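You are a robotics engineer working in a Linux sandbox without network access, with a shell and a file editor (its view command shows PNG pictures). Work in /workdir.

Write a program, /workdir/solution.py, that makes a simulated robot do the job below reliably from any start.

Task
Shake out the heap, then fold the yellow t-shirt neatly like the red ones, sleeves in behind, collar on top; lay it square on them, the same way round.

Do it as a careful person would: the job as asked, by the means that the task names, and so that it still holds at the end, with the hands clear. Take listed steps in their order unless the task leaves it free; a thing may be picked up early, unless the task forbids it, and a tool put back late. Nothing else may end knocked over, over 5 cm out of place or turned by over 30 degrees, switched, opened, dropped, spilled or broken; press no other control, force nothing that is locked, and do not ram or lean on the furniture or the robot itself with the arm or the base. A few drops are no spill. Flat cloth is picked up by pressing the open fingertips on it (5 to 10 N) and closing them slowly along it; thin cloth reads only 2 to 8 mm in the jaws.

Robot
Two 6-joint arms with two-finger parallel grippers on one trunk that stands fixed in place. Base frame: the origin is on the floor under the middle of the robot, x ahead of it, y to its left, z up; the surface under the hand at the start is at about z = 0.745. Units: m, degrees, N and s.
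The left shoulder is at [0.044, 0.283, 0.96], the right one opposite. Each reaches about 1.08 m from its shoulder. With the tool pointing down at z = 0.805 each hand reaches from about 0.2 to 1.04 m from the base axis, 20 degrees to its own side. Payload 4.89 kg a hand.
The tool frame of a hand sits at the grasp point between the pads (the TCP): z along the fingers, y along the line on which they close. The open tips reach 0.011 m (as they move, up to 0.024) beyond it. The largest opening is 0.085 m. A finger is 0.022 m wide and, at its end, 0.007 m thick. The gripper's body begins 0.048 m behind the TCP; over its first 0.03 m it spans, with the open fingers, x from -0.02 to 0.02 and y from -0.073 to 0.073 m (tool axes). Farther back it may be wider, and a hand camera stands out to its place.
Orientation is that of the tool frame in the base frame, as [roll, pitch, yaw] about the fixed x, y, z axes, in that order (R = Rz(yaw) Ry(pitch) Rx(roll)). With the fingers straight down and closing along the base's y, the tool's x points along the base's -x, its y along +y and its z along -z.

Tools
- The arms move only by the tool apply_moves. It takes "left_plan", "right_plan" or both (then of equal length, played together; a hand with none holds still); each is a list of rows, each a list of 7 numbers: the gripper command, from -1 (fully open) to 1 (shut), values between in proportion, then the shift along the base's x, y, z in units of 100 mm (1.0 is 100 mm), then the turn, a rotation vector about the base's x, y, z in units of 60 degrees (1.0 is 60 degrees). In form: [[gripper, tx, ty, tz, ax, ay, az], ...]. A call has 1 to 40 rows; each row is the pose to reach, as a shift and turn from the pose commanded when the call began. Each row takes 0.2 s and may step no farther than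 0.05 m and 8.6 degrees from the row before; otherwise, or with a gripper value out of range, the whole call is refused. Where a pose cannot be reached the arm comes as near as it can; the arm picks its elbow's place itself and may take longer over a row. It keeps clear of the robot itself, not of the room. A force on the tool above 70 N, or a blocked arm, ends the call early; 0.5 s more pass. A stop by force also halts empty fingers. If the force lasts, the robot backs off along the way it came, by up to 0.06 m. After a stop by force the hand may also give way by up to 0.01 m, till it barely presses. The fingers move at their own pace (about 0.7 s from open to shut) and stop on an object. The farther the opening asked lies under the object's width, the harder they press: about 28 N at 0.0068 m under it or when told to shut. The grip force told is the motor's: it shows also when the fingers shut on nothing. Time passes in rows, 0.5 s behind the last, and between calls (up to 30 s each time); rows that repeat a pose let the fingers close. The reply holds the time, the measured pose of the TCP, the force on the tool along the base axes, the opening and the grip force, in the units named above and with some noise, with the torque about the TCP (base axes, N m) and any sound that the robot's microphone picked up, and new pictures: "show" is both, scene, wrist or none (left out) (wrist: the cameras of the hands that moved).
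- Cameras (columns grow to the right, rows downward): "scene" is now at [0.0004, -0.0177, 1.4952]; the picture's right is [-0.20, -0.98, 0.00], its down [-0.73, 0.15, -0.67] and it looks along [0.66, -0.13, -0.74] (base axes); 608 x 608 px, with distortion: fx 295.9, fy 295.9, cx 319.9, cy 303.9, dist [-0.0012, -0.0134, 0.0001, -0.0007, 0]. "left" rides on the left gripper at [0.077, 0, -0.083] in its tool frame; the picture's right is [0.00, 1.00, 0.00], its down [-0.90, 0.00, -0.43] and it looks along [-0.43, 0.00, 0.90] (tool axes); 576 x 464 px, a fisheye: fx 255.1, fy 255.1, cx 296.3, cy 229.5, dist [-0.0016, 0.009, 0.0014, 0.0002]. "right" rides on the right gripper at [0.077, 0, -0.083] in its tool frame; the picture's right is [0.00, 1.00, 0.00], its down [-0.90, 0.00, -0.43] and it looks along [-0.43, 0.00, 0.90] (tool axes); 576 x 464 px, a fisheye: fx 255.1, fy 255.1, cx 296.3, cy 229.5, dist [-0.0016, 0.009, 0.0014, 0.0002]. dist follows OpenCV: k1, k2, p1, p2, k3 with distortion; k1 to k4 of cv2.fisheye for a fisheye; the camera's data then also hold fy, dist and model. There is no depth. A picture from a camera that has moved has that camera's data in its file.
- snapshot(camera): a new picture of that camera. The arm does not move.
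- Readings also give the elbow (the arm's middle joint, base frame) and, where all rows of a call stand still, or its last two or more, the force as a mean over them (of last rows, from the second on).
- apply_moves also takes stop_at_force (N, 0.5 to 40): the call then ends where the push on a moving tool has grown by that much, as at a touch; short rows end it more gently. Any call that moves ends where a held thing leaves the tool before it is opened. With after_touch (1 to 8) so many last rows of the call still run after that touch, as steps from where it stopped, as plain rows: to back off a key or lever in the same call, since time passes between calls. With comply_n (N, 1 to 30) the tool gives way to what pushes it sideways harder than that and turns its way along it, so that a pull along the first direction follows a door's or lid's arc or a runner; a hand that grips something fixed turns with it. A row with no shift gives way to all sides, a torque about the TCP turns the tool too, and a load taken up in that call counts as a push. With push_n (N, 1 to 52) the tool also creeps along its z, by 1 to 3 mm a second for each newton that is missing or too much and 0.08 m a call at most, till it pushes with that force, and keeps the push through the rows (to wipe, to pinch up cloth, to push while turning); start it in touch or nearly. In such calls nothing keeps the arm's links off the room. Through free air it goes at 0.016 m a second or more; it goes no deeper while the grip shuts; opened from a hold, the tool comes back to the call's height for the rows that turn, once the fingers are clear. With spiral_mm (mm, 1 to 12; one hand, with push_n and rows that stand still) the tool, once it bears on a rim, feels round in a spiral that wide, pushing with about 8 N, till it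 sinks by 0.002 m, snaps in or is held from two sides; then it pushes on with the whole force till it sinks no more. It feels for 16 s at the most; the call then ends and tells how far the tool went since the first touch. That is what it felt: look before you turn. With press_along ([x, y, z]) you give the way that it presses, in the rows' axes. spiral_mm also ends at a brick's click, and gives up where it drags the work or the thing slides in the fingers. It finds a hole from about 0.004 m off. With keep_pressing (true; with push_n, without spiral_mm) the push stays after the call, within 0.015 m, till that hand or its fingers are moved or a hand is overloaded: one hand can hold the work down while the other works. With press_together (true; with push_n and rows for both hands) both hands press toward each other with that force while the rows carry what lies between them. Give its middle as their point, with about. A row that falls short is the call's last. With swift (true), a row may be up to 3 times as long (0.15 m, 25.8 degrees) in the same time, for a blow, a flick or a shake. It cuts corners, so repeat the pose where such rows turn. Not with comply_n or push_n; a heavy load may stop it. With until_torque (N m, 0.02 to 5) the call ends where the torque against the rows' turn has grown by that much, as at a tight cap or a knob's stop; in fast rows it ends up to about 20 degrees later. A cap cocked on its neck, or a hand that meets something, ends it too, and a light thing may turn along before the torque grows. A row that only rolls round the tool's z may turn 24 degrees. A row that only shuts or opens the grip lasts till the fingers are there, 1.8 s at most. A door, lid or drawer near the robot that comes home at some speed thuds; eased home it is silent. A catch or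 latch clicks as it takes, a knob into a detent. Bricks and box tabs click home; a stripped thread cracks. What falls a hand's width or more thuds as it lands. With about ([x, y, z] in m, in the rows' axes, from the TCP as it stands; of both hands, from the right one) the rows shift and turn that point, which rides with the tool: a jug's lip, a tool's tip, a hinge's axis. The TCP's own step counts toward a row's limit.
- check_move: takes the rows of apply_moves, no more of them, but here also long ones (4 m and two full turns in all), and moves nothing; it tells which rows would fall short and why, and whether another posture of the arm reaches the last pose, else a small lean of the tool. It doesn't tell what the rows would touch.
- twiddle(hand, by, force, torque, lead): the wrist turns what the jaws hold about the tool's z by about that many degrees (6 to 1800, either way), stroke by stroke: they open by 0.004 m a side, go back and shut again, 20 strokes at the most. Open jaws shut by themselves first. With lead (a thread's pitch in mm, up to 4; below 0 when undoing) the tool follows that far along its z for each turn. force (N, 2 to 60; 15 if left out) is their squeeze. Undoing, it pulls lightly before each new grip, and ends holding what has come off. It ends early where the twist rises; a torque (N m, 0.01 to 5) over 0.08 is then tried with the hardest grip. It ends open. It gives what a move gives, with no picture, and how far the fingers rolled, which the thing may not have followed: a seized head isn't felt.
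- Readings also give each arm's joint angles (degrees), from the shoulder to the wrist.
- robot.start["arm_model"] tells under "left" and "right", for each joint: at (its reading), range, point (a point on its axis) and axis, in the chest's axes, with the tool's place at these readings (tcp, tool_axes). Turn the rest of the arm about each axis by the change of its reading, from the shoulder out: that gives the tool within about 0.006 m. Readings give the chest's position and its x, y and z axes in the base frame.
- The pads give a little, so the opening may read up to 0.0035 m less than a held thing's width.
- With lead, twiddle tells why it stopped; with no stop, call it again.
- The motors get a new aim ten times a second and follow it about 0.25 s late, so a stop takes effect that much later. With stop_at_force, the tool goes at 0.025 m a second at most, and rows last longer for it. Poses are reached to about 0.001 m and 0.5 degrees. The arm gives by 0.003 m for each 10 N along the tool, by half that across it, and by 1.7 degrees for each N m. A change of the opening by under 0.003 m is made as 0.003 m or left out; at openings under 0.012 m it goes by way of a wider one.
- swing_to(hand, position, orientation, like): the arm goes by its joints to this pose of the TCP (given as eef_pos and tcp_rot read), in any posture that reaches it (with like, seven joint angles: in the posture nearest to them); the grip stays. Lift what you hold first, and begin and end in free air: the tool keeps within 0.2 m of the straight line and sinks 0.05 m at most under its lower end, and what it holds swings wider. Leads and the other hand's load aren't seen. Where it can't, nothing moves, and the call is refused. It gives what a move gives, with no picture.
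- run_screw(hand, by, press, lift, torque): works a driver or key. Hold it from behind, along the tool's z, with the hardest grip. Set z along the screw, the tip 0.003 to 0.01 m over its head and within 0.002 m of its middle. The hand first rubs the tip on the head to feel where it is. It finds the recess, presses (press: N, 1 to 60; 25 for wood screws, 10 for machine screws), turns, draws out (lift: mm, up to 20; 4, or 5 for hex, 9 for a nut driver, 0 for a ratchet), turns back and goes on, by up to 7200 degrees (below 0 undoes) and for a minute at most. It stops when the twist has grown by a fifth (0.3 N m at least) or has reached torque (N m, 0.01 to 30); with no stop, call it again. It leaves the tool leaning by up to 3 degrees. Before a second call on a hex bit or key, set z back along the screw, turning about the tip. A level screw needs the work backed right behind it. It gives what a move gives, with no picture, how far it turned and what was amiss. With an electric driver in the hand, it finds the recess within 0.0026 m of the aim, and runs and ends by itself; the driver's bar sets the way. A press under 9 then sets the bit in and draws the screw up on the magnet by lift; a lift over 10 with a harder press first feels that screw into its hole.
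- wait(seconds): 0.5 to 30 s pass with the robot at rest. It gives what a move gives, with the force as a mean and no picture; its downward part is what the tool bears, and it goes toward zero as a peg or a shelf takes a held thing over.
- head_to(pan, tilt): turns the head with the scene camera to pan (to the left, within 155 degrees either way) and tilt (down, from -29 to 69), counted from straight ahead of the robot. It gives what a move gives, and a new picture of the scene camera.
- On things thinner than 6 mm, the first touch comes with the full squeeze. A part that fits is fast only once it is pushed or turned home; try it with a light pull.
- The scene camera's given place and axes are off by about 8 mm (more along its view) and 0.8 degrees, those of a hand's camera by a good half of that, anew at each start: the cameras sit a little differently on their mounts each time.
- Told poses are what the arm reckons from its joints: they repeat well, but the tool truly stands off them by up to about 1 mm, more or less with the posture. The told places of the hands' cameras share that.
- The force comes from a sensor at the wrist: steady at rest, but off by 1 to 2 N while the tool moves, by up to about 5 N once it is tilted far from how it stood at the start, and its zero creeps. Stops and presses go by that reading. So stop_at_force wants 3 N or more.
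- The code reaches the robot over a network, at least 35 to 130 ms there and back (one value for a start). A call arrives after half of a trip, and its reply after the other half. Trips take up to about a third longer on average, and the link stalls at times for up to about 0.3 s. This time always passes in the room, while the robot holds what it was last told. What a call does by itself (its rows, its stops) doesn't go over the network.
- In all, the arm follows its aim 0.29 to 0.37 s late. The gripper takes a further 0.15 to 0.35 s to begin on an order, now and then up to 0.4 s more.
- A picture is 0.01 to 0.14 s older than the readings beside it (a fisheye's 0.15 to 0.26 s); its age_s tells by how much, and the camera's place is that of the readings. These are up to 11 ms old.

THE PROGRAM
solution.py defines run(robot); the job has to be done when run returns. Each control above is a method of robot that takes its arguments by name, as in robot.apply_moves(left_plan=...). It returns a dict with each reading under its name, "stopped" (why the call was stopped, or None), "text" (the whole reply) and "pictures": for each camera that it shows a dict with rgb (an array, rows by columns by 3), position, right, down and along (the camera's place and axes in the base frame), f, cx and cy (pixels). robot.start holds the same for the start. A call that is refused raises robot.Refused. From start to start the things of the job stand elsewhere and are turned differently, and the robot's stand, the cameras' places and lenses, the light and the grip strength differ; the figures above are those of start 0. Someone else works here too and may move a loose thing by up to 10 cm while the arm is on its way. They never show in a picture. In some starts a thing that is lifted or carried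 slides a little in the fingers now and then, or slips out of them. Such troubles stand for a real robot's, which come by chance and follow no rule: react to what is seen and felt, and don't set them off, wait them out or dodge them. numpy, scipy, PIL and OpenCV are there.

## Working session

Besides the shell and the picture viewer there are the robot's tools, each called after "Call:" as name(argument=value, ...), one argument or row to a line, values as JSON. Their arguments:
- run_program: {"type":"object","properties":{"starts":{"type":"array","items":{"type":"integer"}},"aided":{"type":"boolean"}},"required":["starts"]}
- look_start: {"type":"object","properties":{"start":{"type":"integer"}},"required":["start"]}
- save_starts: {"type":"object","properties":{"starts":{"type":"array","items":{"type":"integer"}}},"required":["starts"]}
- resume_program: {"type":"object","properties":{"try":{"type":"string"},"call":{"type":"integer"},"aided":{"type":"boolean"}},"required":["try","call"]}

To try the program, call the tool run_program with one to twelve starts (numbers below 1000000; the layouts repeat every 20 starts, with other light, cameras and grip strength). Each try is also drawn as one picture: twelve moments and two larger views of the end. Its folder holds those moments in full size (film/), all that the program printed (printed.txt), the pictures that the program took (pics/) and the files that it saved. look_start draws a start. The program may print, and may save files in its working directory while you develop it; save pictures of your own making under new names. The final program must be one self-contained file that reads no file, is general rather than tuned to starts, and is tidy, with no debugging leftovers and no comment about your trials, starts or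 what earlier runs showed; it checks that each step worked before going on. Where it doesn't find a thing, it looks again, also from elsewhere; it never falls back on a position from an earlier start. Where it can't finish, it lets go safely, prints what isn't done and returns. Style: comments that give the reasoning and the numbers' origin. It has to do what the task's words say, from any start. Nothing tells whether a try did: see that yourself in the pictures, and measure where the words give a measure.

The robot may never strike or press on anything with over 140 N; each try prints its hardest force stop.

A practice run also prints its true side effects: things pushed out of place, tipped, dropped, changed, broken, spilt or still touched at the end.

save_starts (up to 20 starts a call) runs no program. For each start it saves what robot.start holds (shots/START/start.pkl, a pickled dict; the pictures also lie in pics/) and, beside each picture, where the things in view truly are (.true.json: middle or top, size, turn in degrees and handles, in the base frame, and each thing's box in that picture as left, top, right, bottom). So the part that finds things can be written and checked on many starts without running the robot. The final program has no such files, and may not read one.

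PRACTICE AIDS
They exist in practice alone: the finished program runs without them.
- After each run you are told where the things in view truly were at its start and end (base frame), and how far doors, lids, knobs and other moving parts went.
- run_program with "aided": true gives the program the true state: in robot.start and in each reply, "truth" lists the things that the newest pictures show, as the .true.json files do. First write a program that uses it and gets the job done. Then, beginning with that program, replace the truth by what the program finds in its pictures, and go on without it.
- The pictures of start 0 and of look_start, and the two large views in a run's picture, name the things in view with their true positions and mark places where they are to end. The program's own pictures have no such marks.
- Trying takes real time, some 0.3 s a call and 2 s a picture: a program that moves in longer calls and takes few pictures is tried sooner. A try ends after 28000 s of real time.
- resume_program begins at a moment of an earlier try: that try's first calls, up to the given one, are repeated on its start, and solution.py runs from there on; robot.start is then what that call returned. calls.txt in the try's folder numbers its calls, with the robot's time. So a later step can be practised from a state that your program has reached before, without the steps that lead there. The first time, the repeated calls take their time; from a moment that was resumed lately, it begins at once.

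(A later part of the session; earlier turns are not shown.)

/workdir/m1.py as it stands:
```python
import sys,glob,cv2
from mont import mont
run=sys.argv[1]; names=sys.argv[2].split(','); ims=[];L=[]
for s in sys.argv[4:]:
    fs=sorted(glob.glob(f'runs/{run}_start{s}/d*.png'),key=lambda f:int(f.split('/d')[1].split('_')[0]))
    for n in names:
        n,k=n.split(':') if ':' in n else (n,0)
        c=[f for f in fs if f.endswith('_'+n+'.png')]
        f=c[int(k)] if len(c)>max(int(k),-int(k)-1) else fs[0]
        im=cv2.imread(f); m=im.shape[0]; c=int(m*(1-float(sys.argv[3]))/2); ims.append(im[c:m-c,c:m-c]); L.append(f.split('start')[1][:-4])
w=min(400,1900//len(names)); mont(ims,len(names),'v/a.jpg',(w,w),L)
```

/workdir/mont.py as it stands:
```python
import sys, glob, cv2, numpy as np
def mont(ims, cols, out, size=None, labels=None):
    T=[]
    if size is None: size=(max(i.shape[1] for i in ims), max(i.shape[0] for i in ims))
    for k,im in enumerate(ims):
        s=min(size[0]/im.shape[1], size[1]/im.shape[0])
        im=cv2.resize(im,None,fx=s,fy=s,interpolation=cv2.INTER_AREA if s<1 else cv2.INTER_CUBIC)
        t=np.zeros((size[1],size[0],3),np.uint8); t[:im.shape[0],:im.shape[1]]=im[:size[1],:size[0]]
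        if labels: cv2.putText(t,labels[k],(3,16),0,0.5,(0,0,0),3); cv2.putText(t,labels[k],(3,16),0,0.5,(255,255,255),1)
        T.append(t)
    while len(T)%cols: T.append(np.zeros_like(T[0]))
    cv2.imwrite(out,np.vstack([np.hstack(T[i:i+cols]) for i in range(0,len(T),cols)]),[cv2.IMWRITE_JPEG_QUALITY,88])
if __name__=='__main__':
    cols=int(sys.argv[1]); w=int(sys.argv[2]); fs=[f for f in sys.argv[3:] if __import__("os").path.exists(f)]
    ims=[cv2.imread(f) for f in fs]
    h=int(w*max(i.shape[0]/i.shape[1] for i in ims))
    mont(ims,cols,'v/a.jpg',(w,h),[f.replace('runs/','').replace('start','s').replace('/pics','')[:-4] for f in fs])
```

View /workdir/v/a.jpg

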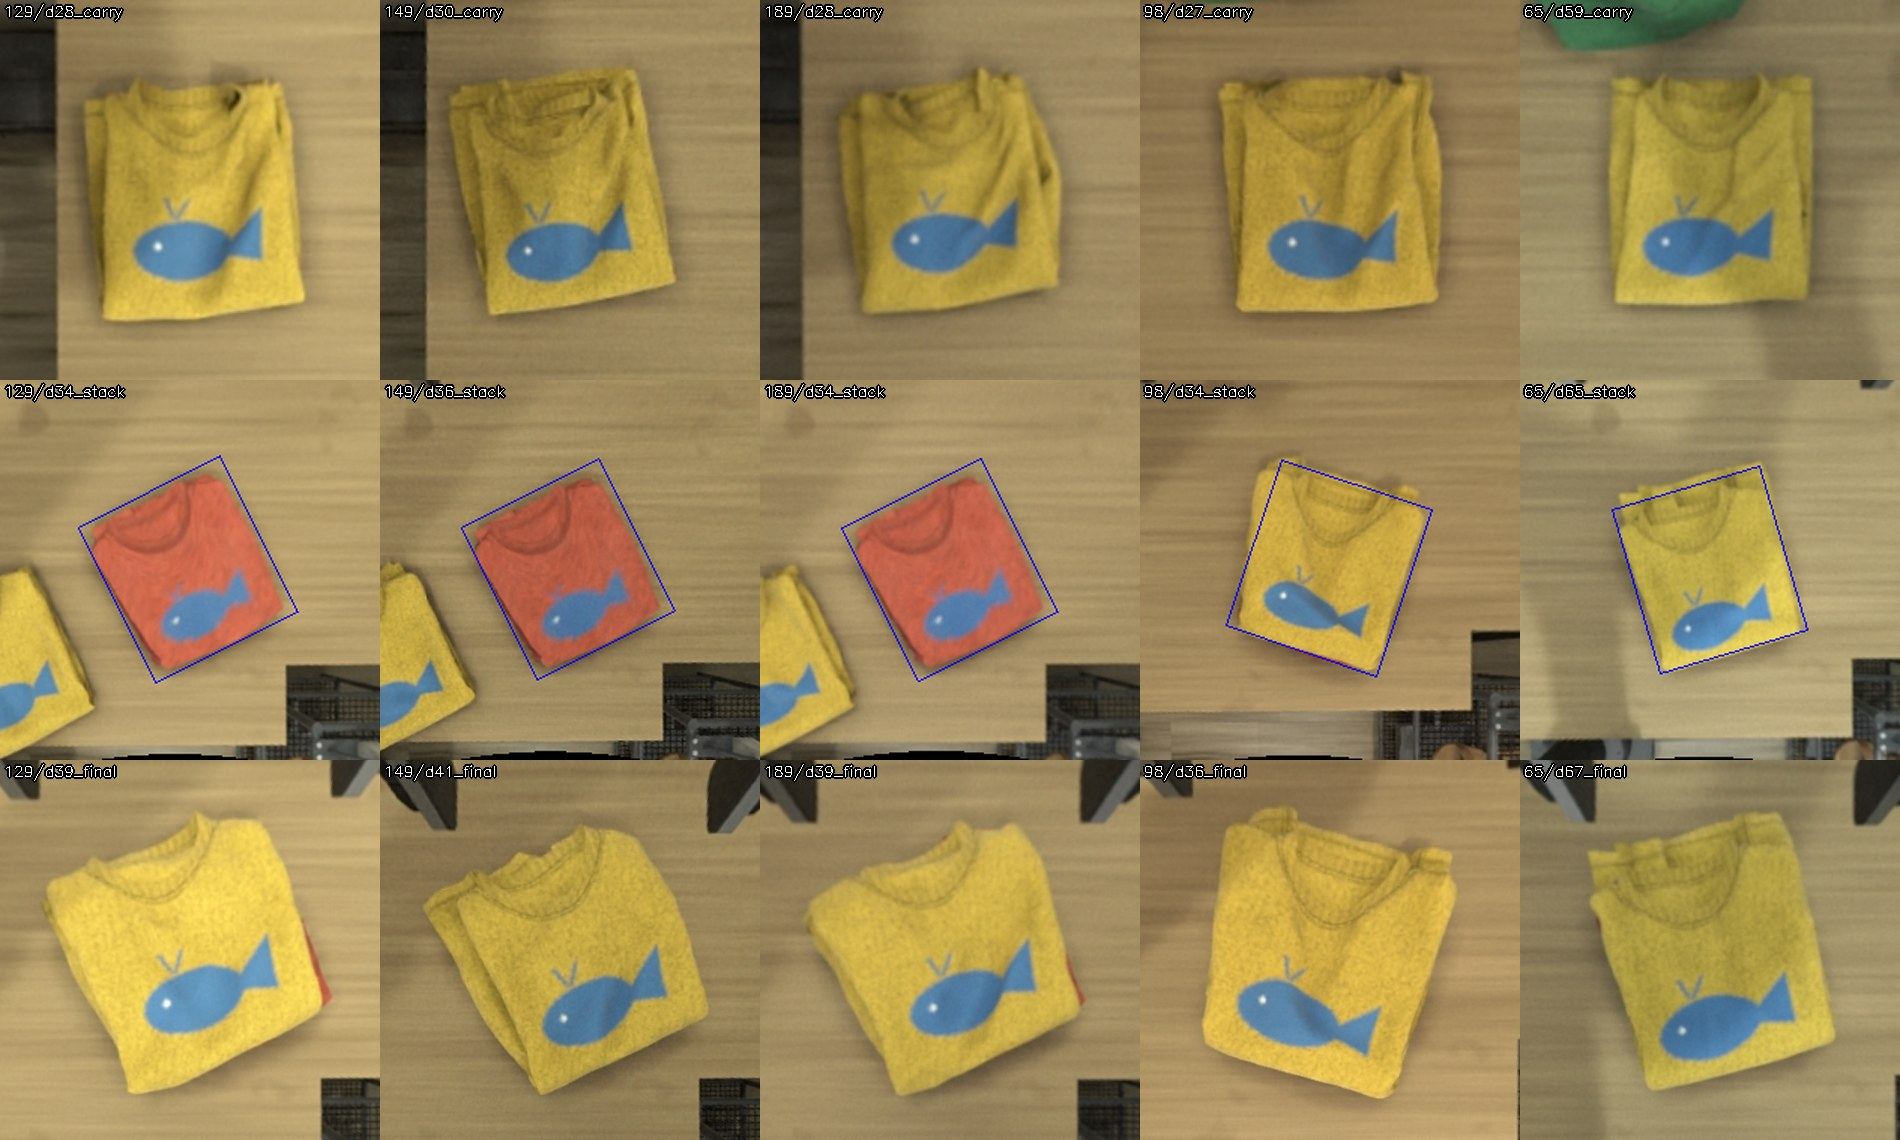

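```bash
cd /workdir && cat fin.py | head -40; grep -H -E "TRUTH final|tracked" runs/033_start{129,189,149,98,65}/log.txt | cut -c1-420; sed -n '/^def find_folded/,$p' src/b_see.py
```

```text
import sys,glob,re,ast,numpy as np
for r in sys.argv[1:]:
  for d in sorted(glob.glob(f'runs/{r}_start*')):
    L=open(d+'/log.txt').read().split('\n')
    tr=[l for l in L if l.startswith('TRUTH final')]; tk=[l for l in L if l.startswith('tracked')]; pk=[l for l in L if l.startswith('packet')]; off=[l for l in L if l.startswith('  off')]
    if not tr or not tk or not off: continue
    o,up=[np.array(ast.literal_eval(x)) for x in re.findall(r'\[[^\]]*\]',tk[-1])]
    red=re.findall(r'RED (\[[^\]]*\])',' '.join(L)); ot=np.array(ast.literal_eval(red[-1]))
    left=np.array([-up[1],up[0]]); box=np.array(ast.literal_eval(tr[-1].split('box ')[1])); neck=np.array(ast.literal_eval(re.findall(r'\]\] (\[[^\]]*\]) box',tr[-1])[0]))
    xy=lambda p:np.c_[(p[...,:2]-ot)@left,(p[...,:2]-ot)@up]
    q=xy(box); print(d[5:],'err',(o-ot).round(3),'x',q[:,0].min().round(3),q[:,0].max().round(3),'y',q[:,1].min().round(3),q[:,1].max().round(3),'neck',xy(neck[None])[0].round(3),tr[-1].split()[5],'|',' '.join(pk[-1].split()[3:10]),off[-1][2:])
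runs/033_start129/log.txt:tracked [0.701, -0.851] [0.894, 0.449]
runs/033_start129/log.txt:tracked [0.701, -0.851] [0.905, 0.425]
runs/033_start129/log.txt:tracked [0.701, -0.851] [0.905, 0.425]
runs/033_start129/log.txt:TRUTH final open 0.28 top 0.82 [[0.772, -0.75, 0.797], [0.774, -0.841, 0.788], [0.726, -0.804, 0.791], [0.66, -0.778, 0.796]] [0.805, -0.811, 0.788] box [[0.566, -0.792, 0.805], [0.643, -0.977, 0.788], [0.829, -0.909, 0.789], [0.749, -0.704, 0.784]]
runs/033_start189/log.txt:tracked [0.701, -0.851] [0.894, 0.448]
runs/033_start189/log.txt:tracked [0.703, -0.851] [0.906, 0.424]
runs/033_start189/log.txt:tracked [0.703, -0.851] [0.906, 0.424]
runs/033_start189/log.txt:TRUTH final open 0.28 top 0.82 [[0.779, -0.739, 0.791], [0.781, -0.873, 0.789], [0.728, -0.85, 0.792], [0.677, -0.798, 0.795]] [0.804, -0.817, 0.788] box [[0.562, -0.796, 0.793], [0.643, -0.977, 0.79], [0.834, -0.918, 0.788], [0.742, -0.698, 0.783]]
runs/033_start149/log.txt:tracked [0.701, -0.852] [0.899, 0.439]
runs/033_start149/log.txt:tracked [0.701, -0.852] [0.899, 0.439]
runs/033_start149/log.txt:tracked [0.701, -0.852] [0.899, 0.439]
runs/033_start149/log.txt:TRUTH final open 0.28 top 0.818 [[0.792, -0.746, 0.792], [0.818, -0.837, 0.796], [0.72, -0.876, 0.792], [0.686, -0.832, 0.791]] [0.796, -0.812, 0.8] box [[0.561, -0.817, 0.799], [0.642, -0.986, 0.799], [0.829, -0.916, 0.785], [0.754, -0.694, 0.791]]
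runs/033_start98/log.txt:tracked [0.937, -0.377] [0.891, 0.453]
runs/033_start98/log.txt:tracked [0.941, -0.375] [0.879, 0.476]
runs/033_start98/log.txt:TRUTH final open 0.29 top 0.827 [[1.017, -0.244, 0.792], [1.075, -0.368, 0.8], [0.982, -0.443, 0.797], [0.868, -0.291, 0.802]] [1.022, -0.32, 0.793] box [[0.885, -0.514, 0.791], [1.087, -0.393, 0.805], [0.991, -0.217, 0.773], [0.795, -0.348, 0.792]]
runs/033_start65/log.txt:tracked [0.546, -0.436] [0.961, 0.276]
runs/033_start65/log.txt:tracked [0.546, -0.438] [0.968, 0.25]
runs/033_start65/log.txt:TRUTH final open 0.29 top 0.82 [[0.657, -0.366, 0.798], [0.689, -0.466, 0.797], [0.574, -0.528, 0.797], [0.526, -0.432, 0.791]] [0.636, -0.404, 0.795] box [[0.412, -0.374, 0.795], [0.461, -0.555, 0.801], [0.699, -0.509, 0.775], [0.65, -0.312, 0.79]]
def find_folded(view, mask):
    """Axes in the middle of a folded shirt that lies face up, or None.

    The print lies in the half away from the collar, which tells the way round. `sticks_out` is
    how far any part reaches beyond the four edges.
    """
    picture = view.blue & mask
    if not 0.032 < view.area(mask) < 0.07 or view.area(picture) < 0.001:    # 0.05 and 0.004 m2 nominally
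        return None
    outline = view.outline(mask)
    rough = unit(view.xy[mask].mean(0) - view.xy[picture].mean(0))

    def box(turn):
        axes = Frame([0, 0], turned(rough, turn))
        q = axes.xy(outline)
        low, high = np.percentile(q, [6, 94], axis=0)       # each edge holds a quarter of the outline
        folded = Frame(axes.at(*(low + high) / 2), axes.up, high - low)
        folded.sticks_out = max((low - q.min(0)).max(), (q.max(0) - high).max())
        folded.fill = view.area(mask) / folded.size.prod()
        folded.print_at = folded.xy(view.xy[picture].mean(0))
        return np.minimum(np.minimum(abs(q - low), abs(q - high)).min(1), 0.012).mean(), folded

    return min(map(box, np.radians(np.arange(-35, 35.1, 0.5))), key=lambda fit: fit[0])[1]


def track_pile(cam, z, pile, shape):
    """The middle and the direction of the pile, now that part of it is covered.

    Its `shape` (a mask in its own axes) is laid where it takes in the most red and the least bare
    table. A small charge on moving keeps it in place while nothing shows that it has moved.
    """
    best = (-np.inf, None, None)
    for turn in np.radians(np.arange(-12, 12.1, 1.5)):
        view = View(cam, pile.o, 0.3, 0.002, z, turned(pile.up, turn))
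        weight = view.red.astype(np.float32) - opened(view.wood, 1)
        gain = cv2.matchTemplate(weight, shape.astype(np.float32), cv2.TM_CCORR) * view.res**2
        n = shape.shape[0] // 2
        places = view.xy[n:-n, n:-n]
        gain -= 0.03 * (np.linalg.norm(places - pile.o, axis=-1) + 0.1 * abs(turn))
        if gain.max() > best[0]:
            best = (gain.max(), places.reshape(-1, 2)[gain.argmax()], view.frame.up)
    return best[1:]
```

```bash
cd /workdir && for s in 169 96 116 54 95 59 65 60; do echo "== $s: $(grep -E '^STEP|^SETBACK|^gap' runs/033_start$s/log.txt | sed -e 's/STEP //' -e 's/SETBACK [a-z_]* /!!/' | tr '\n' ';' | cut -c1-900)"; done; cat > seq.py <<'E'
import glob,cv2,re,sys
from mont import mont
ims=[];L=[]
run,pat,first=sys.argv[1],sys.argv[2],int(sys.argv[3])
for s in sys.argv[4:]:
    fs=sorted(glob.glob(f'runs/{run}_start{s}/d*.png'),key=lambda f:int(f.split('/d')[1].split('_')[0]))
    for f in fs:
        n=int(f.split('/d')[1].split('_')[0])
        if n>=first and re.search(pat,f.split('/')[-1]):
            ims.append(cv2.imread(f)); L.append(f[14:-4])
mont(ims,7,'v/a.jpg',(270,270),L)
E
python3 seq.py 033 "shake_out|left\.|lay_flat" 22 60 
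```

```text
== 169: survey 0.0;shake_out 14.6;gap 0.52;lay_flat 78.0;fold_left_side 117.4;fold_right_side 156.1;fold_in_half 220.7;!!Spoilt('the sides are not folded in straight');shake_out 223.4;gap 0.487;!!Setback('the cloth lies out of reach');shake_out 281.6;!!Setback('a pinch caught no cloth');shake_out 324.9;gap 0.496;gap 0.312;gap 0.52;gap 0.463;lay_flat 512.3;fold_left_side 551.9;fold_right_side 588.3;
== 96: survey 0.0;shake_out 14.6;gap 0.49;lay_flat 76.4;fold_left_side 105.8;fold_right_side 140.2;fold_in_half 165.8;!!Spoilt('the sides are not folded in straight');shake_out 168.4;gap 0.45;gap 0.318;lay_flat 259.2;gap 0.52;gap 0.461;fold_left_side 401.1;fold_right_side 430.8;fold_in_half 460.2;!!Spoilt('the sides are not folded in straight');shake_out 466.0;gap 0.444;gap 0.487;gap 0.437;gap 0.359;
== 116: survey 0.0;shake_out 14.1;gap 0.504;lay_flat 78.1;fold_left_side 113.6;fold_right_side 143.6;fold_in_half 168.8;!!Spoilt('the sides are not folded in straight');shake_out 171.7;gap 0.401;gap 0.479;gap 0.427;gap 0.374;lay_flat 373.3;fold_left_side 404.4;fold_right_side 434.1;fold_in_half 458.9;!!Spoilt('the sides are not folded in straight');shake_out 461.5;gap 0.436;gap 0.287;lay_flat 554.6;gap 0.417;gap 0.267;
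== 54: survey 0.0;shake_out 14.2;gap 0.52;lay_flat 74.4;fold_left_side 102.2;fold_right_side 123.0;fold_in_half 151.4;!!Spoilt('the sides are not folded in straight');shake_out 156.9;gap 0.437;gap 0.235;lay_flat 234.9;gap 0.52;gap 0.482;fold_left_side 375.6;fold_right_side 397.6;fold_in_half 423.9;!!Spoilt('the sides are not folded in straight');shake_out 427.3;gap 0.52;gap 0.498;lay_flat 516.1;gap 0.483;gap 0.408;
== 95: survey 0.0;shake_out 14.2;gap 0.52;lay_flat 76.8;fold_left_side 111.0;fold_right_side 135.6;fold_in_half 167.2;carry 194.7;!!Spoilt('forced');shake_out 233.0;gap 0.504;gap 0.466;gap 0.46;gap 0.39;gap 0.476;gap 0.391;gap 0.427;gap 0.357;gap 0.386;gap 0.293;
== 59: survey 0.0;shake_out 13.9;gap 0.52;lay_flat 71.6;fold_left_side 103.4;fold_right_side 128.3;fold_in_half 154.0;!!Spoilt('forced');shake_out 179.8;gap 0.452;gap 0.414;gap 0.477;gap 0.325;gap 0.52;gap 0.496;lay_flat 461.9;gap 0.52;gap 0.449;!!Setback('the shirt has not come down flat');lay_flat 613.8;
== 65: survey 0.0;shake_out 13.8;gap 0.52;lay_flat 71.1;fold_left_side 103.0;fold_right_side 129.4;fold_in_half 156.3;!!Spoilt('forced');shake_out 185.5;gap 0.411;gap 0.292;gap 0.52;gap 0.454;lay_flat 376.8;fold_left_side 410.7;fold_right_side 432.2;fold_in_half 463.1;carry 488.6;square_up 521.6;pat_flat 527.6;
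== 60: survey 0.0;shake_out 13.7;gap 0.52;lay_flat 79.6;fold_left_side 113.5;fold_right_side 141.4;!!Spoilt('forced');shake_out 167.4;gap 0.429;gap 0.496;gap 0.52;gap 0.387;gap 0.417;gap 0.375;gap 0.52;gap 0.373;gap 0.446;gap 0.411;lay_flat 624.9;!!Spoilt('the hem does not show');shake_out 633.1;
```

View /workdir/v/a.jpg

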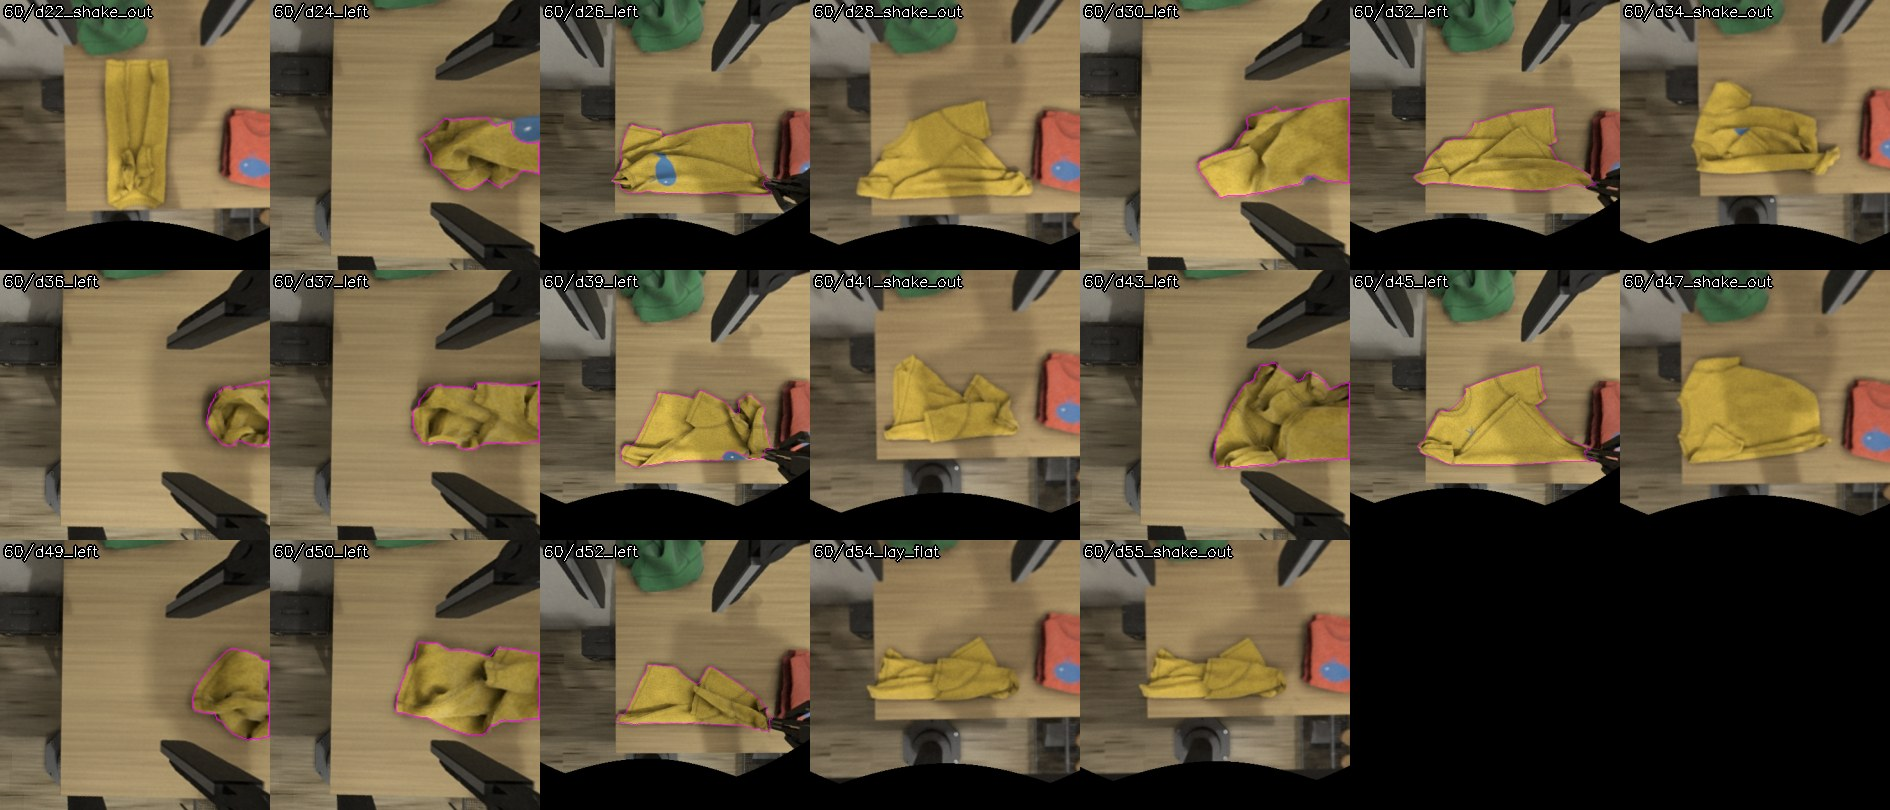

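```bash
cd /workdir && cat > seq.py <<'E'
import glob,cv2,re,sys,numpy as np
from mont import mont
ims=[];L=[]
run,pat=sys.argv[1],sys.argv[2]
for s in sys.argv[3:]:
    s,first=s.split(':'); first=int(first)
    fs=sorted(glob.glob(f'runs/{run}_start{s}/d*.png'),key=lambda f:int(f.split('/d')[1].split('_')[0]))
    for f in fs:
        n=int(f.split('/d')[1].split('_')[0]); im=cv2.imread(f); m=im.shape[0]
        if n>=first and re.search(pat,f.split('/')[-1]) and m>400:
            ims.append(im[int(m*.08):int(m*.85),int(m*.1):int(m*.9)]); L.append(f[14:-4])
mont(ims,8,'v/a.jpg',(240,230),L)
E
python3 seq.py 033 "shake_out|left\.|lay_flat" 95:33 59:27 116:22
```

```text
(no output)
```

View /workdir/v/a.jpg

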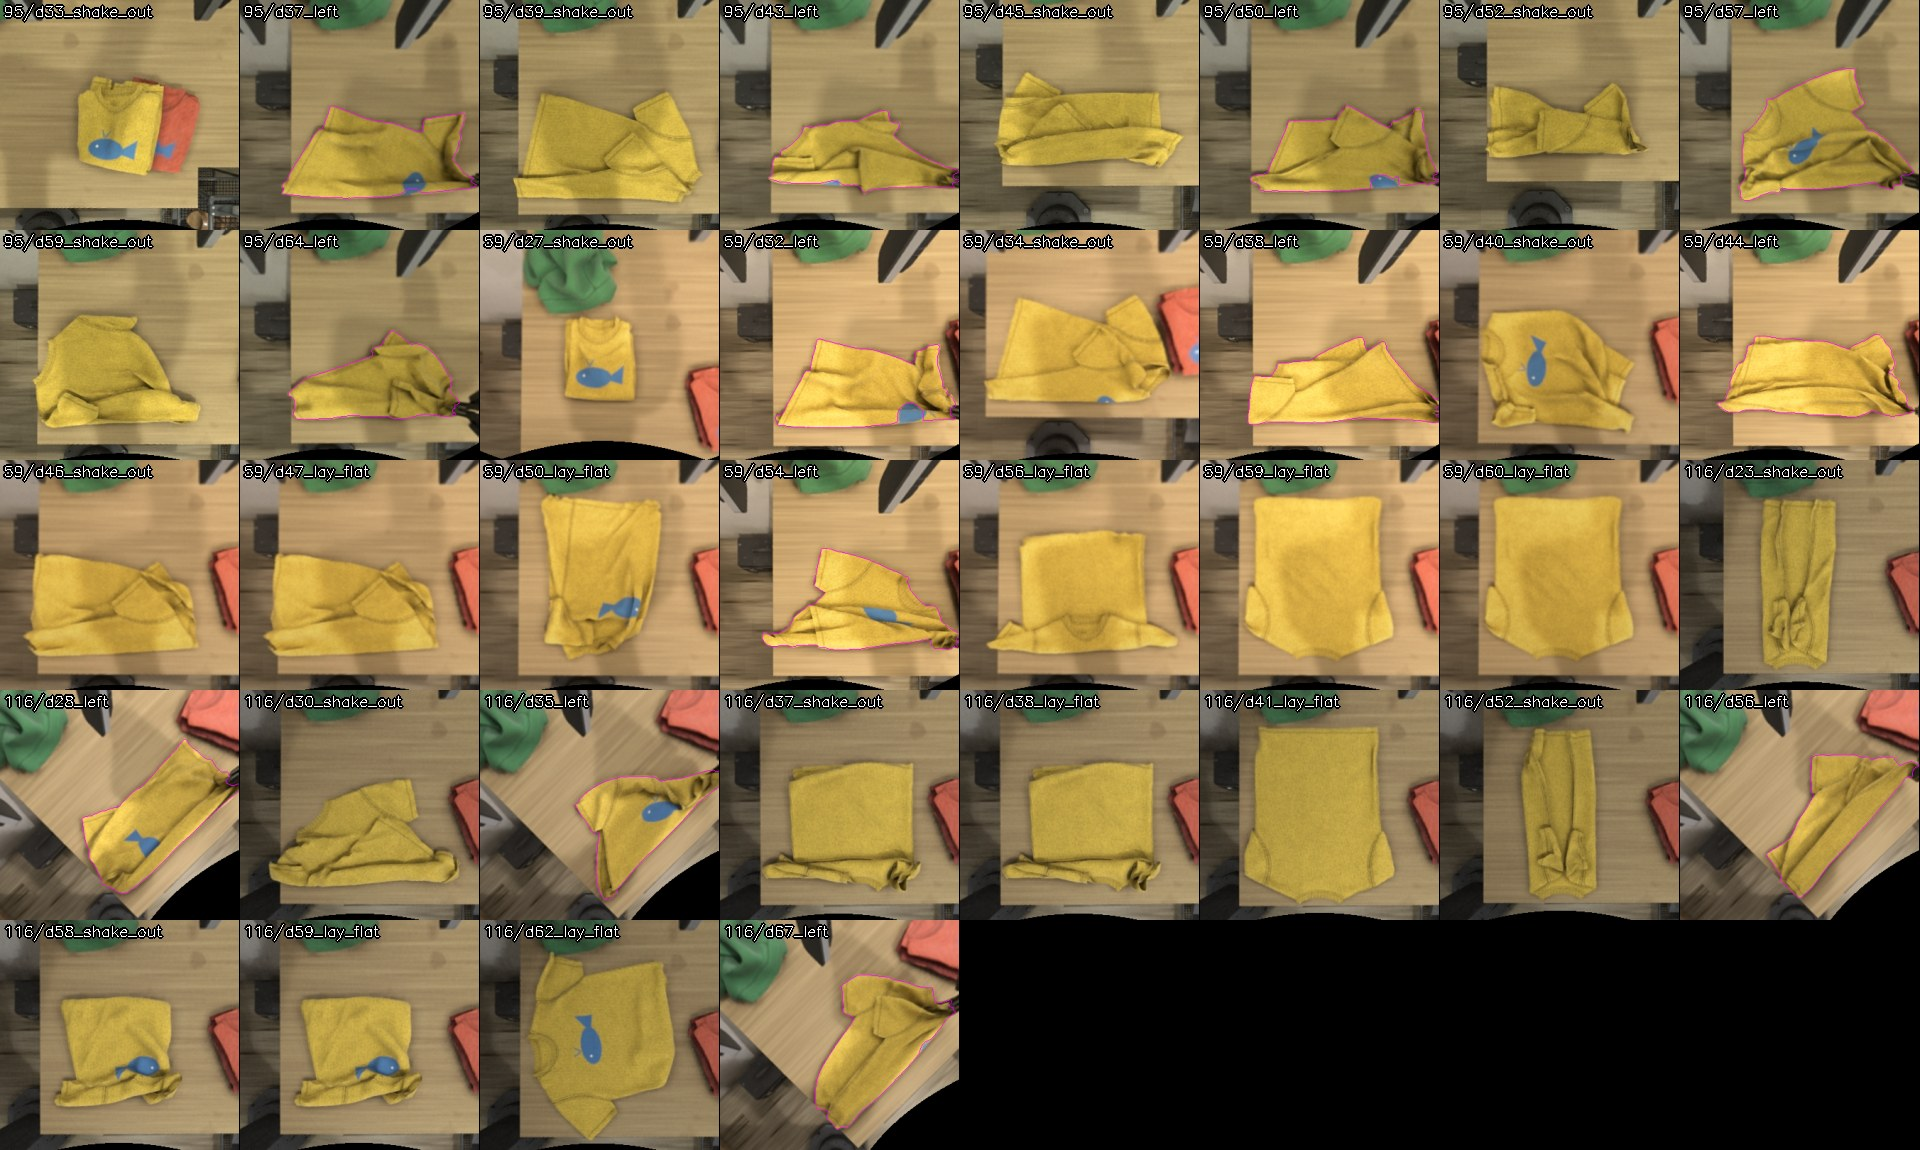

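```bash
cd /workdir && sed -n '/^def end_of/,/^def find_side/p' src/b_see.py
```

```text
def end_of(points, d, depth=0.025):
    """The middle of the last `depth` of the points along d, at their very end."""
    along = points @ d
    return d * along.max() + side(d) * (points[along > along.max() - depth] @ side(d)).mean()


def find_tips(view):
    """The parts that stand out from the shirt's bulk, the boldest first, as (end, way out)."""
    core = opened(view.shirt, 0.62 * ndi.distance_transform_edt(view.shirt).max())
    out, (rows, columns) = ndi.distance_transform_edt(~core, return_indices=True)
    out *= view.shirt
    n, labels = cv2.connectedComponents((out > 0.45 * out.max()).astype(np.uint8))
    tips = []
    for part in sorted((labels == k for k in range(1, n)), key=lambda part: -(out[part]**2).sum()):
        d = unit((view.xy[part] - view.xy[rows[part], columns[part]]).mean(0))
        tips.append((end_of(view.xy[part], d), d))
    return tips


def fit_line(points):
    """(point, direction) of the line through most of the points."""
    if len(points) < 10:
        raise Setback("an edge of the shirt is missing")
    keep = np.ones(len(points), bool)
    for tolerance in (0.012, 0.006, 0.004):
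        centre = points[keep].mean(0)
        d = np.linalg.svd(points[keep] - centre, full_matrices=False)[2][0]
        off = np.abs((points - centre) @ side(d))
        keep = off <= max(tolerance, np.median(off))
    return centre, d


def meet(a, b):
    return a[0] + a[1] * ((b[0] - a[0]) @ side(b[1])) / (a[1] @ side(b[1]))


def find_hem(view):
    """A straight edge as long as the shirt is wide, with square corners: (corner, corner, way in)."""
    outline = view.outline(opened(view.shirt, 0.004 / view.res))
    corners = np.vstack([cv2.approxPolyDP(outline.astype(np.float32), within, True)[:, 0] for within in (0.01, 0.02)])
    best, hem = 0.9, None
    for a, b in itertools.permutations(np.unique(corners, axis=0).astype(float), 2):
        x, y = Frame(a, -side(b - a)).xy(outline).T
        parts = [(x > 0.03) & (x < dist(a, b) - 0.03) & (abs(y) < 0.03)]
        parts += [(abs(x - end) < 0.04) & (y > 0.02) & (y < 0.13) for end in (0, dist(a, b))]
        if abs(dist(a, b) - WIDTH) > 0.08 or min(map(np.sum, parts)) < 40:
            continue
        edge, *sides = (fit_line(outline[part]) for part in parts)
        if max(abs(d @ edge[1]) for _, d in sides) > 0.3:
            continue
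        a, b = (meet(edge, line) for line in sides)
        axes, length = Frame(a, -side(b - a)), dist(a, b)

        def cloth(xs, ys):
            return view.value(view.shirt, axes.at(np.array(xs)[:, None, None], np.array(ys)[:, None])).mean()

        across, deep = np.linspace(0.02, length - 0.02, 20), np.linspace(0.02, 0.15, 12)
        fit = min(cloth(across, deep), cloth(across[:2], deep), cloth(across[-2:], deep),
                  cloth([0.022, length - 0.022], [0.022]), 1 - cloth(across, [-0.015, -0.03]),
                  1 - cloth([-0.03], deep), 1 - cloth([length + 0.03], deep))
        if fit > best and WIDTH - 0.06 < length < WIDTH + 0.03:      # rumples only shorten it
            best, hem = fit, (a, b, axes.up)
    return hem


def find_side(view, axes, k, reach):
```

```bash
cd /workdir && python3 m1.py 033 stack:1,stack:2 0.5 129 189 && sed -n '/^def tints/,/^def find_table/p' src/b_see.py; grep -h "RED" runs/033_start129/log.txt | tail -28 | sed -e 's/.*mv\([0-9]*\).*RED/\1/' | tr '\n' ' '; cat replay.py
```

```text
def tints(rgb):
    """The logarithms of red/green and blue/green, which brightness and shade leave alone, and of green."""
    log = np.log(cv2.GaussianBlur(rgb.astype(np.float32), (0, 0), 0.8) + 4)
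    return log[..., 0] - log[..., 1], log[..., 2] - log[..., 1], log[..., 1]


def colour_cast(cam):
    """How far a camera's colours are off, by the bright wood that fills much of its first picture."""
    r, b, light = tints(cam["rgb"])
    wood = (abs(r - WOOD[0]) < 0.3) & (abs(b - WOOD[1] + 0.06) < 0.21) & (light > np.log(60))
    if wood.sum() < 2000:
        return np.zeros(2)
    wood &= light > np.median(light[wood])
    return np.array([np.median(r[wood]), np.median(b[wood])]) - WOOD


class View:
    """A picture redrawn on a level plane, true to scale, and sorted by colour."""

    def __init__(self, cam, centre, half, res=0.002, z=TOP, up=(1.0, 0.0)):
        self.cam, self.res, self.n = cam, res, int(round(half / res))
        self.frame = Frame(np.asarray(centre)[:2], up)
        self.xy = self.world(np.dstack(np.meshgrid(*[np.arange(2 * self.n + 1)] * 2)))
        u, v, self.seen = project(cam, np.dstack([self.xy, np.full(self.xy.shape[:2], z)]))
        self.rgb = cv2.remap(cam["rgb"], np.where(self.seen, u, -9).astype(np.float32),
                             v.astype(np.float32), cv2.INTER_LINEAR)
        r, b, self.light = tints(self.rgb)
        lit = self.seen & (self.light + np.maximum(0, np.maximum(r, b)) > np.log(30))
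        r, b = r - cam["cast"][0], b - cam["cast"][1]
        self.blueness = b
        # The bounds lie halfway between the tints of the cloths and that of the wood.
        self.yellow = lit & ((b < -0.68) | (-b - 1.8 * r > 0.27) & (b < -0.42)) & (r > -0.12) & (r < 0.45)
        self.red = lit & (r + 0.5 * b > 0.2) & (r > 0.3)
        self.green = lit & (r < -0.15) & (b < -0.1)
        self.blue = lit & (b - r > 0.25) & (b > 0.08)      # the print on the shirts' chests
        self.wood = lit & (b < -0.19) & (r > 0) & ~self.yellow & ~self.red
        self.shirt = self.garment(self.yellow)

    def garment(self, colour):
        """The largest piece of that colour, with the print that lies within it."""
        cloth = opened(colour, max(1, 0.002 / self.res))
        within = ndi.binary_fill_holes(closed(cloth, 0.03 / self.res))
        return largest(cloth | (closed(cloth | self.blue, 0.004 / self.res) & within))

    def world(self, pixels):
        offset = self.res * (self.n - np.asarray(pixels, float))
        return self.frame.at(offset[..., :1], offset[..., 1:])

    def pixel(self, points):
        return self.n - self.frame.xy(np.asarray(points, float)[..., :2]) / self.res

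    def value(self, image, points):
        px = self.pixel(points)
        return ndi.map_coordinates(image.astype(np.float32), [px[..., 1], px[..., 0]], order=1)

    def outline(self, mask):
        found = cv2.findContours(mask.astype(np.uint8), cv2.RETR_EXTERNAL, cv2.CHAIN_APPROX_NONE)[0]
        if not found:
            raise Setback("the shirt is not in view")
        return self.world(max(found, key=cv2.contourArea)[:, 0])

    def area(self, mask):
        return mask.sum() * self.res**2


def find_table(cams, heap):
87 [0.703, -0.851] 89 [0.703, -0.851] 90 [0.703, -0.851] 91 [0.703, -0.851] 92 [0.703, -0.851] 93 [0.703, -0.851] 94 [0.703, -0.851] 95 [0.703, -0.851] 96 [0.709, -0.863] 97 [0.709, -0.863] 98 [0.709, -0.863] 99 [0.709, -0.863] 100 [0.709, -0.863] 101 [0.709, -0.863] 102 [0.709, -0.863] 103 [0.709, -0.863] 104 [0.709, -0.863] 105 [0.709, -0.863] 106 [0.709, -0.863] 107 [0.709, -0.863] 108 [0.709, -0.863] 109 [0.709, -0.863] 110 [0.709, -0.863] 111 [0.71, -0.863] 112 [0.71, -0.863] 113 [0.71, -0.863] 114 [0.71, -0.863] 115 [0.71, -0.863] import sys,glob,re,ast,pickle,json
from lib import *
def unpack(cv):
    c,v=cv
    if c: o=object.__new__(globals()[c]); vars(o).update(v); return o
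    return v
def load(f,cast=np.zeros(2)):
    c=json.load(open(f+'.json')); c={k:(np.array(v) if isinstance(v,list) else v) for k,v in c.items()}
    c['rgb']=cv2.imread(f+'.png')[...,::-1].copy(); c['cast']=cast; return c
def state(d,step,i=0):
    s=pickle.load(open(sorted(glob.glob(f'{d}/state*_{step}.pkl'))[i],'rb')); return {k:(unpack(v) if isinstance(v,tuple) else v) for k,v in s.items()}
def call_at(d,clock):
    best=None
    for l in open(d+'/calls.txt'):
        m=re.match(r'\s*(\d+)\D+?([\d.]+) s',l) or re.match(r'\s*(\d+).*?(\d+\.\d+)',l)
        if m and float(m.group(2))<=clock+0.06: best=int(m.group(1))
    return best
def cam_at(d,clock,hand='right',after=False):
    n=call_at(d,clock); fs=sorted(glob.glob(f'{d}/pics/*_{hand}.png'))
    num=lambda f:int(f.split('/')[-1].split('_')[0])
    f=[f for f in fs if num(f)>n][0] if after else [f for f in fs if num(f)<=n][-1]
    return load(f[:-4],colour_cast(load(f'{d}/pics/000_{hand}')))
def view_at(d,step,z=TOP+0.003):
    s=state(d,step); ref=cv2.imread(sorted(glob.glob(f'{d}/d*_{step}.png'))[0])[...,::-1].astype(float); cast=colour_cast(load(f'{d}/pics/000_right')); best=(1e9,)
    for f in sorted(glob.glob(d+'/pics/*_right.png')):
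        if json.load(open(f[:-4]+'.json'))['position'][2]<1.15: continue
        cam=load(f[:-4],cast); cam['position']=cam['position']-at(s['bias'],0)
        v=View(cam,s['place'],0.42,0.002,z,s['table'].u); e=abs(v.rgb-ref).mean()
        if e<best[0]: best=(e,v)
    return s,best[1]
```

View /workdir/v/a.jpg

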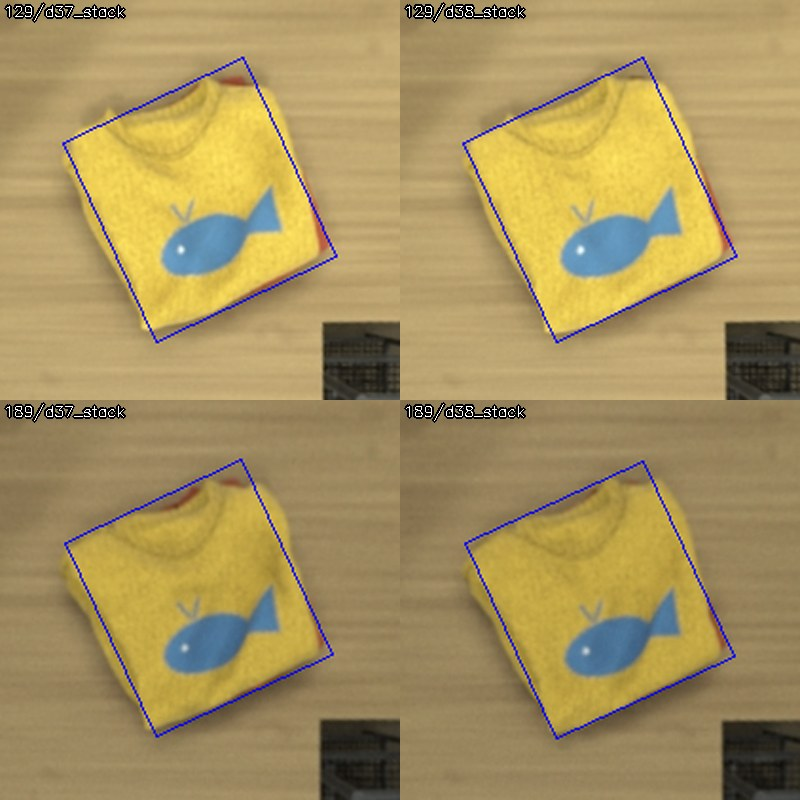

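```bash
cd /workdir && python3 seq.py 033 "shake_out|left\.|lay_flat|side" 54:23 96:23 65:28; awk '/STEP fold_left_side 375/,/STEP fold_right_side/' runs/033_start54/log.txt | cut -c1-190 | grep -v TRUTH
```

```text
STEP fold_left_side 375.6
  choice 0.001 0.0 ['left', 'right'] {} skew 0.0
  pull 0.0
  side -1 0.017 0.175
  side -1 0.38 0.175
  choice 0.189 0.109 ['left', 'right'] {} skew 0.0
   mv146 t=381.5 r=2211 12 ('l', [0.8222, 0.2814, 0.8421], [25, 0], [0.0, 0.2, -0.4], 0.0347) ('r', [0.4662, 0.2881, 0.8441], [6, 6], [-0.9, 0.8, 0.2], 0.0347)  
  aim [0.0, 0.002]
  aim [-0.001, -0.018]
   mv147 t=382.6 r=2213 2 ('l', [0.8236, 0.2835, 0.8008], [20, -1], [-0.4, 0.8, -0.2], 0.0347) ('r', [0.4654, 0.2724, 0.8004], [5, 0], [-0.1, 0.3, 0.7], 0.0347)  
   mv148 t=384.5 r=2221 2 ('l', [0.8243, 0.2836, 0.7736], [20, -1], [-0.7, 0.6, 4.5], 0.0347) ('r', [0.4657, 0.2727, 0.7711], [5, 0], [-0.7, 0.3, 2.0], 0.0347)  
   mv149 t=385.3 r=2228 1 ('l', [0.8243, 0.2836, 0.7736], [20, -1], [-0.3, 0.6, 4.1], 0.0347) ('r', [0.4657, 0.2728, 0.7707], [5, 0], [-0.8, -0.1, 4.2], 0.0347)  
   mv150 t=387.6 r=2248 1 ('l', [0.8247, 0.2835, 0.7739], [20, -1], [-0.9, -0.1, 6.0], 0.0031) ('r', [0.4662, 0.2732, 0.7718], [5, 0], [-0.9, -0.7, 6.4], 0.0044)  
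   mv151 t=389.7 r=2266 7 ('l', [0.8195, 0.2014, 0.784], [8, 0], [-0.3, 0.4, 1.1], 0.0031) ('r', [0.466, 0.2027, 0.7843], [0, 0], [-0.2, 0.4, 0.9], 0.0044)  
   mv152 t=392.0 r=2283 1 ('l', [0.8197, 0.2004, 0.7839], [8, 0], [-0.7, 1.1, 1.1], 0.0201) ('r', [0.4652, 0.2025, 0.7834], [0, 0], [-0.2, 0.7, 0.7], 0.0204)  
   mv153 t=393.1 r=2290 2 ('l', [0.8174, 0.136, 0.7958], [8, 0], [-0.7, 0.6, -0.4], 0.0201) ('r', [0.4645, 0.1692, 0.8079], [0, 0], [-1.0, 0.6, 0.2], 0.0204)  
   mv154 t=397.6 r=2304 18 ('l', [0.4992, 0.4439, 1.0944], [0, 0], [-0.7, 0.2, 0.0], 0.0847) ('r', [0.6292, 0.0916, 1.145], [0, 0], [-0.7, 0.7, 0.3], 0.0853)  
  side -1 0.02 0.043
  side -1 0.38 0.093
refit -0.007
  neck -0.001 [0.055, -0.057]
STEP fold_right_side 397.6
```

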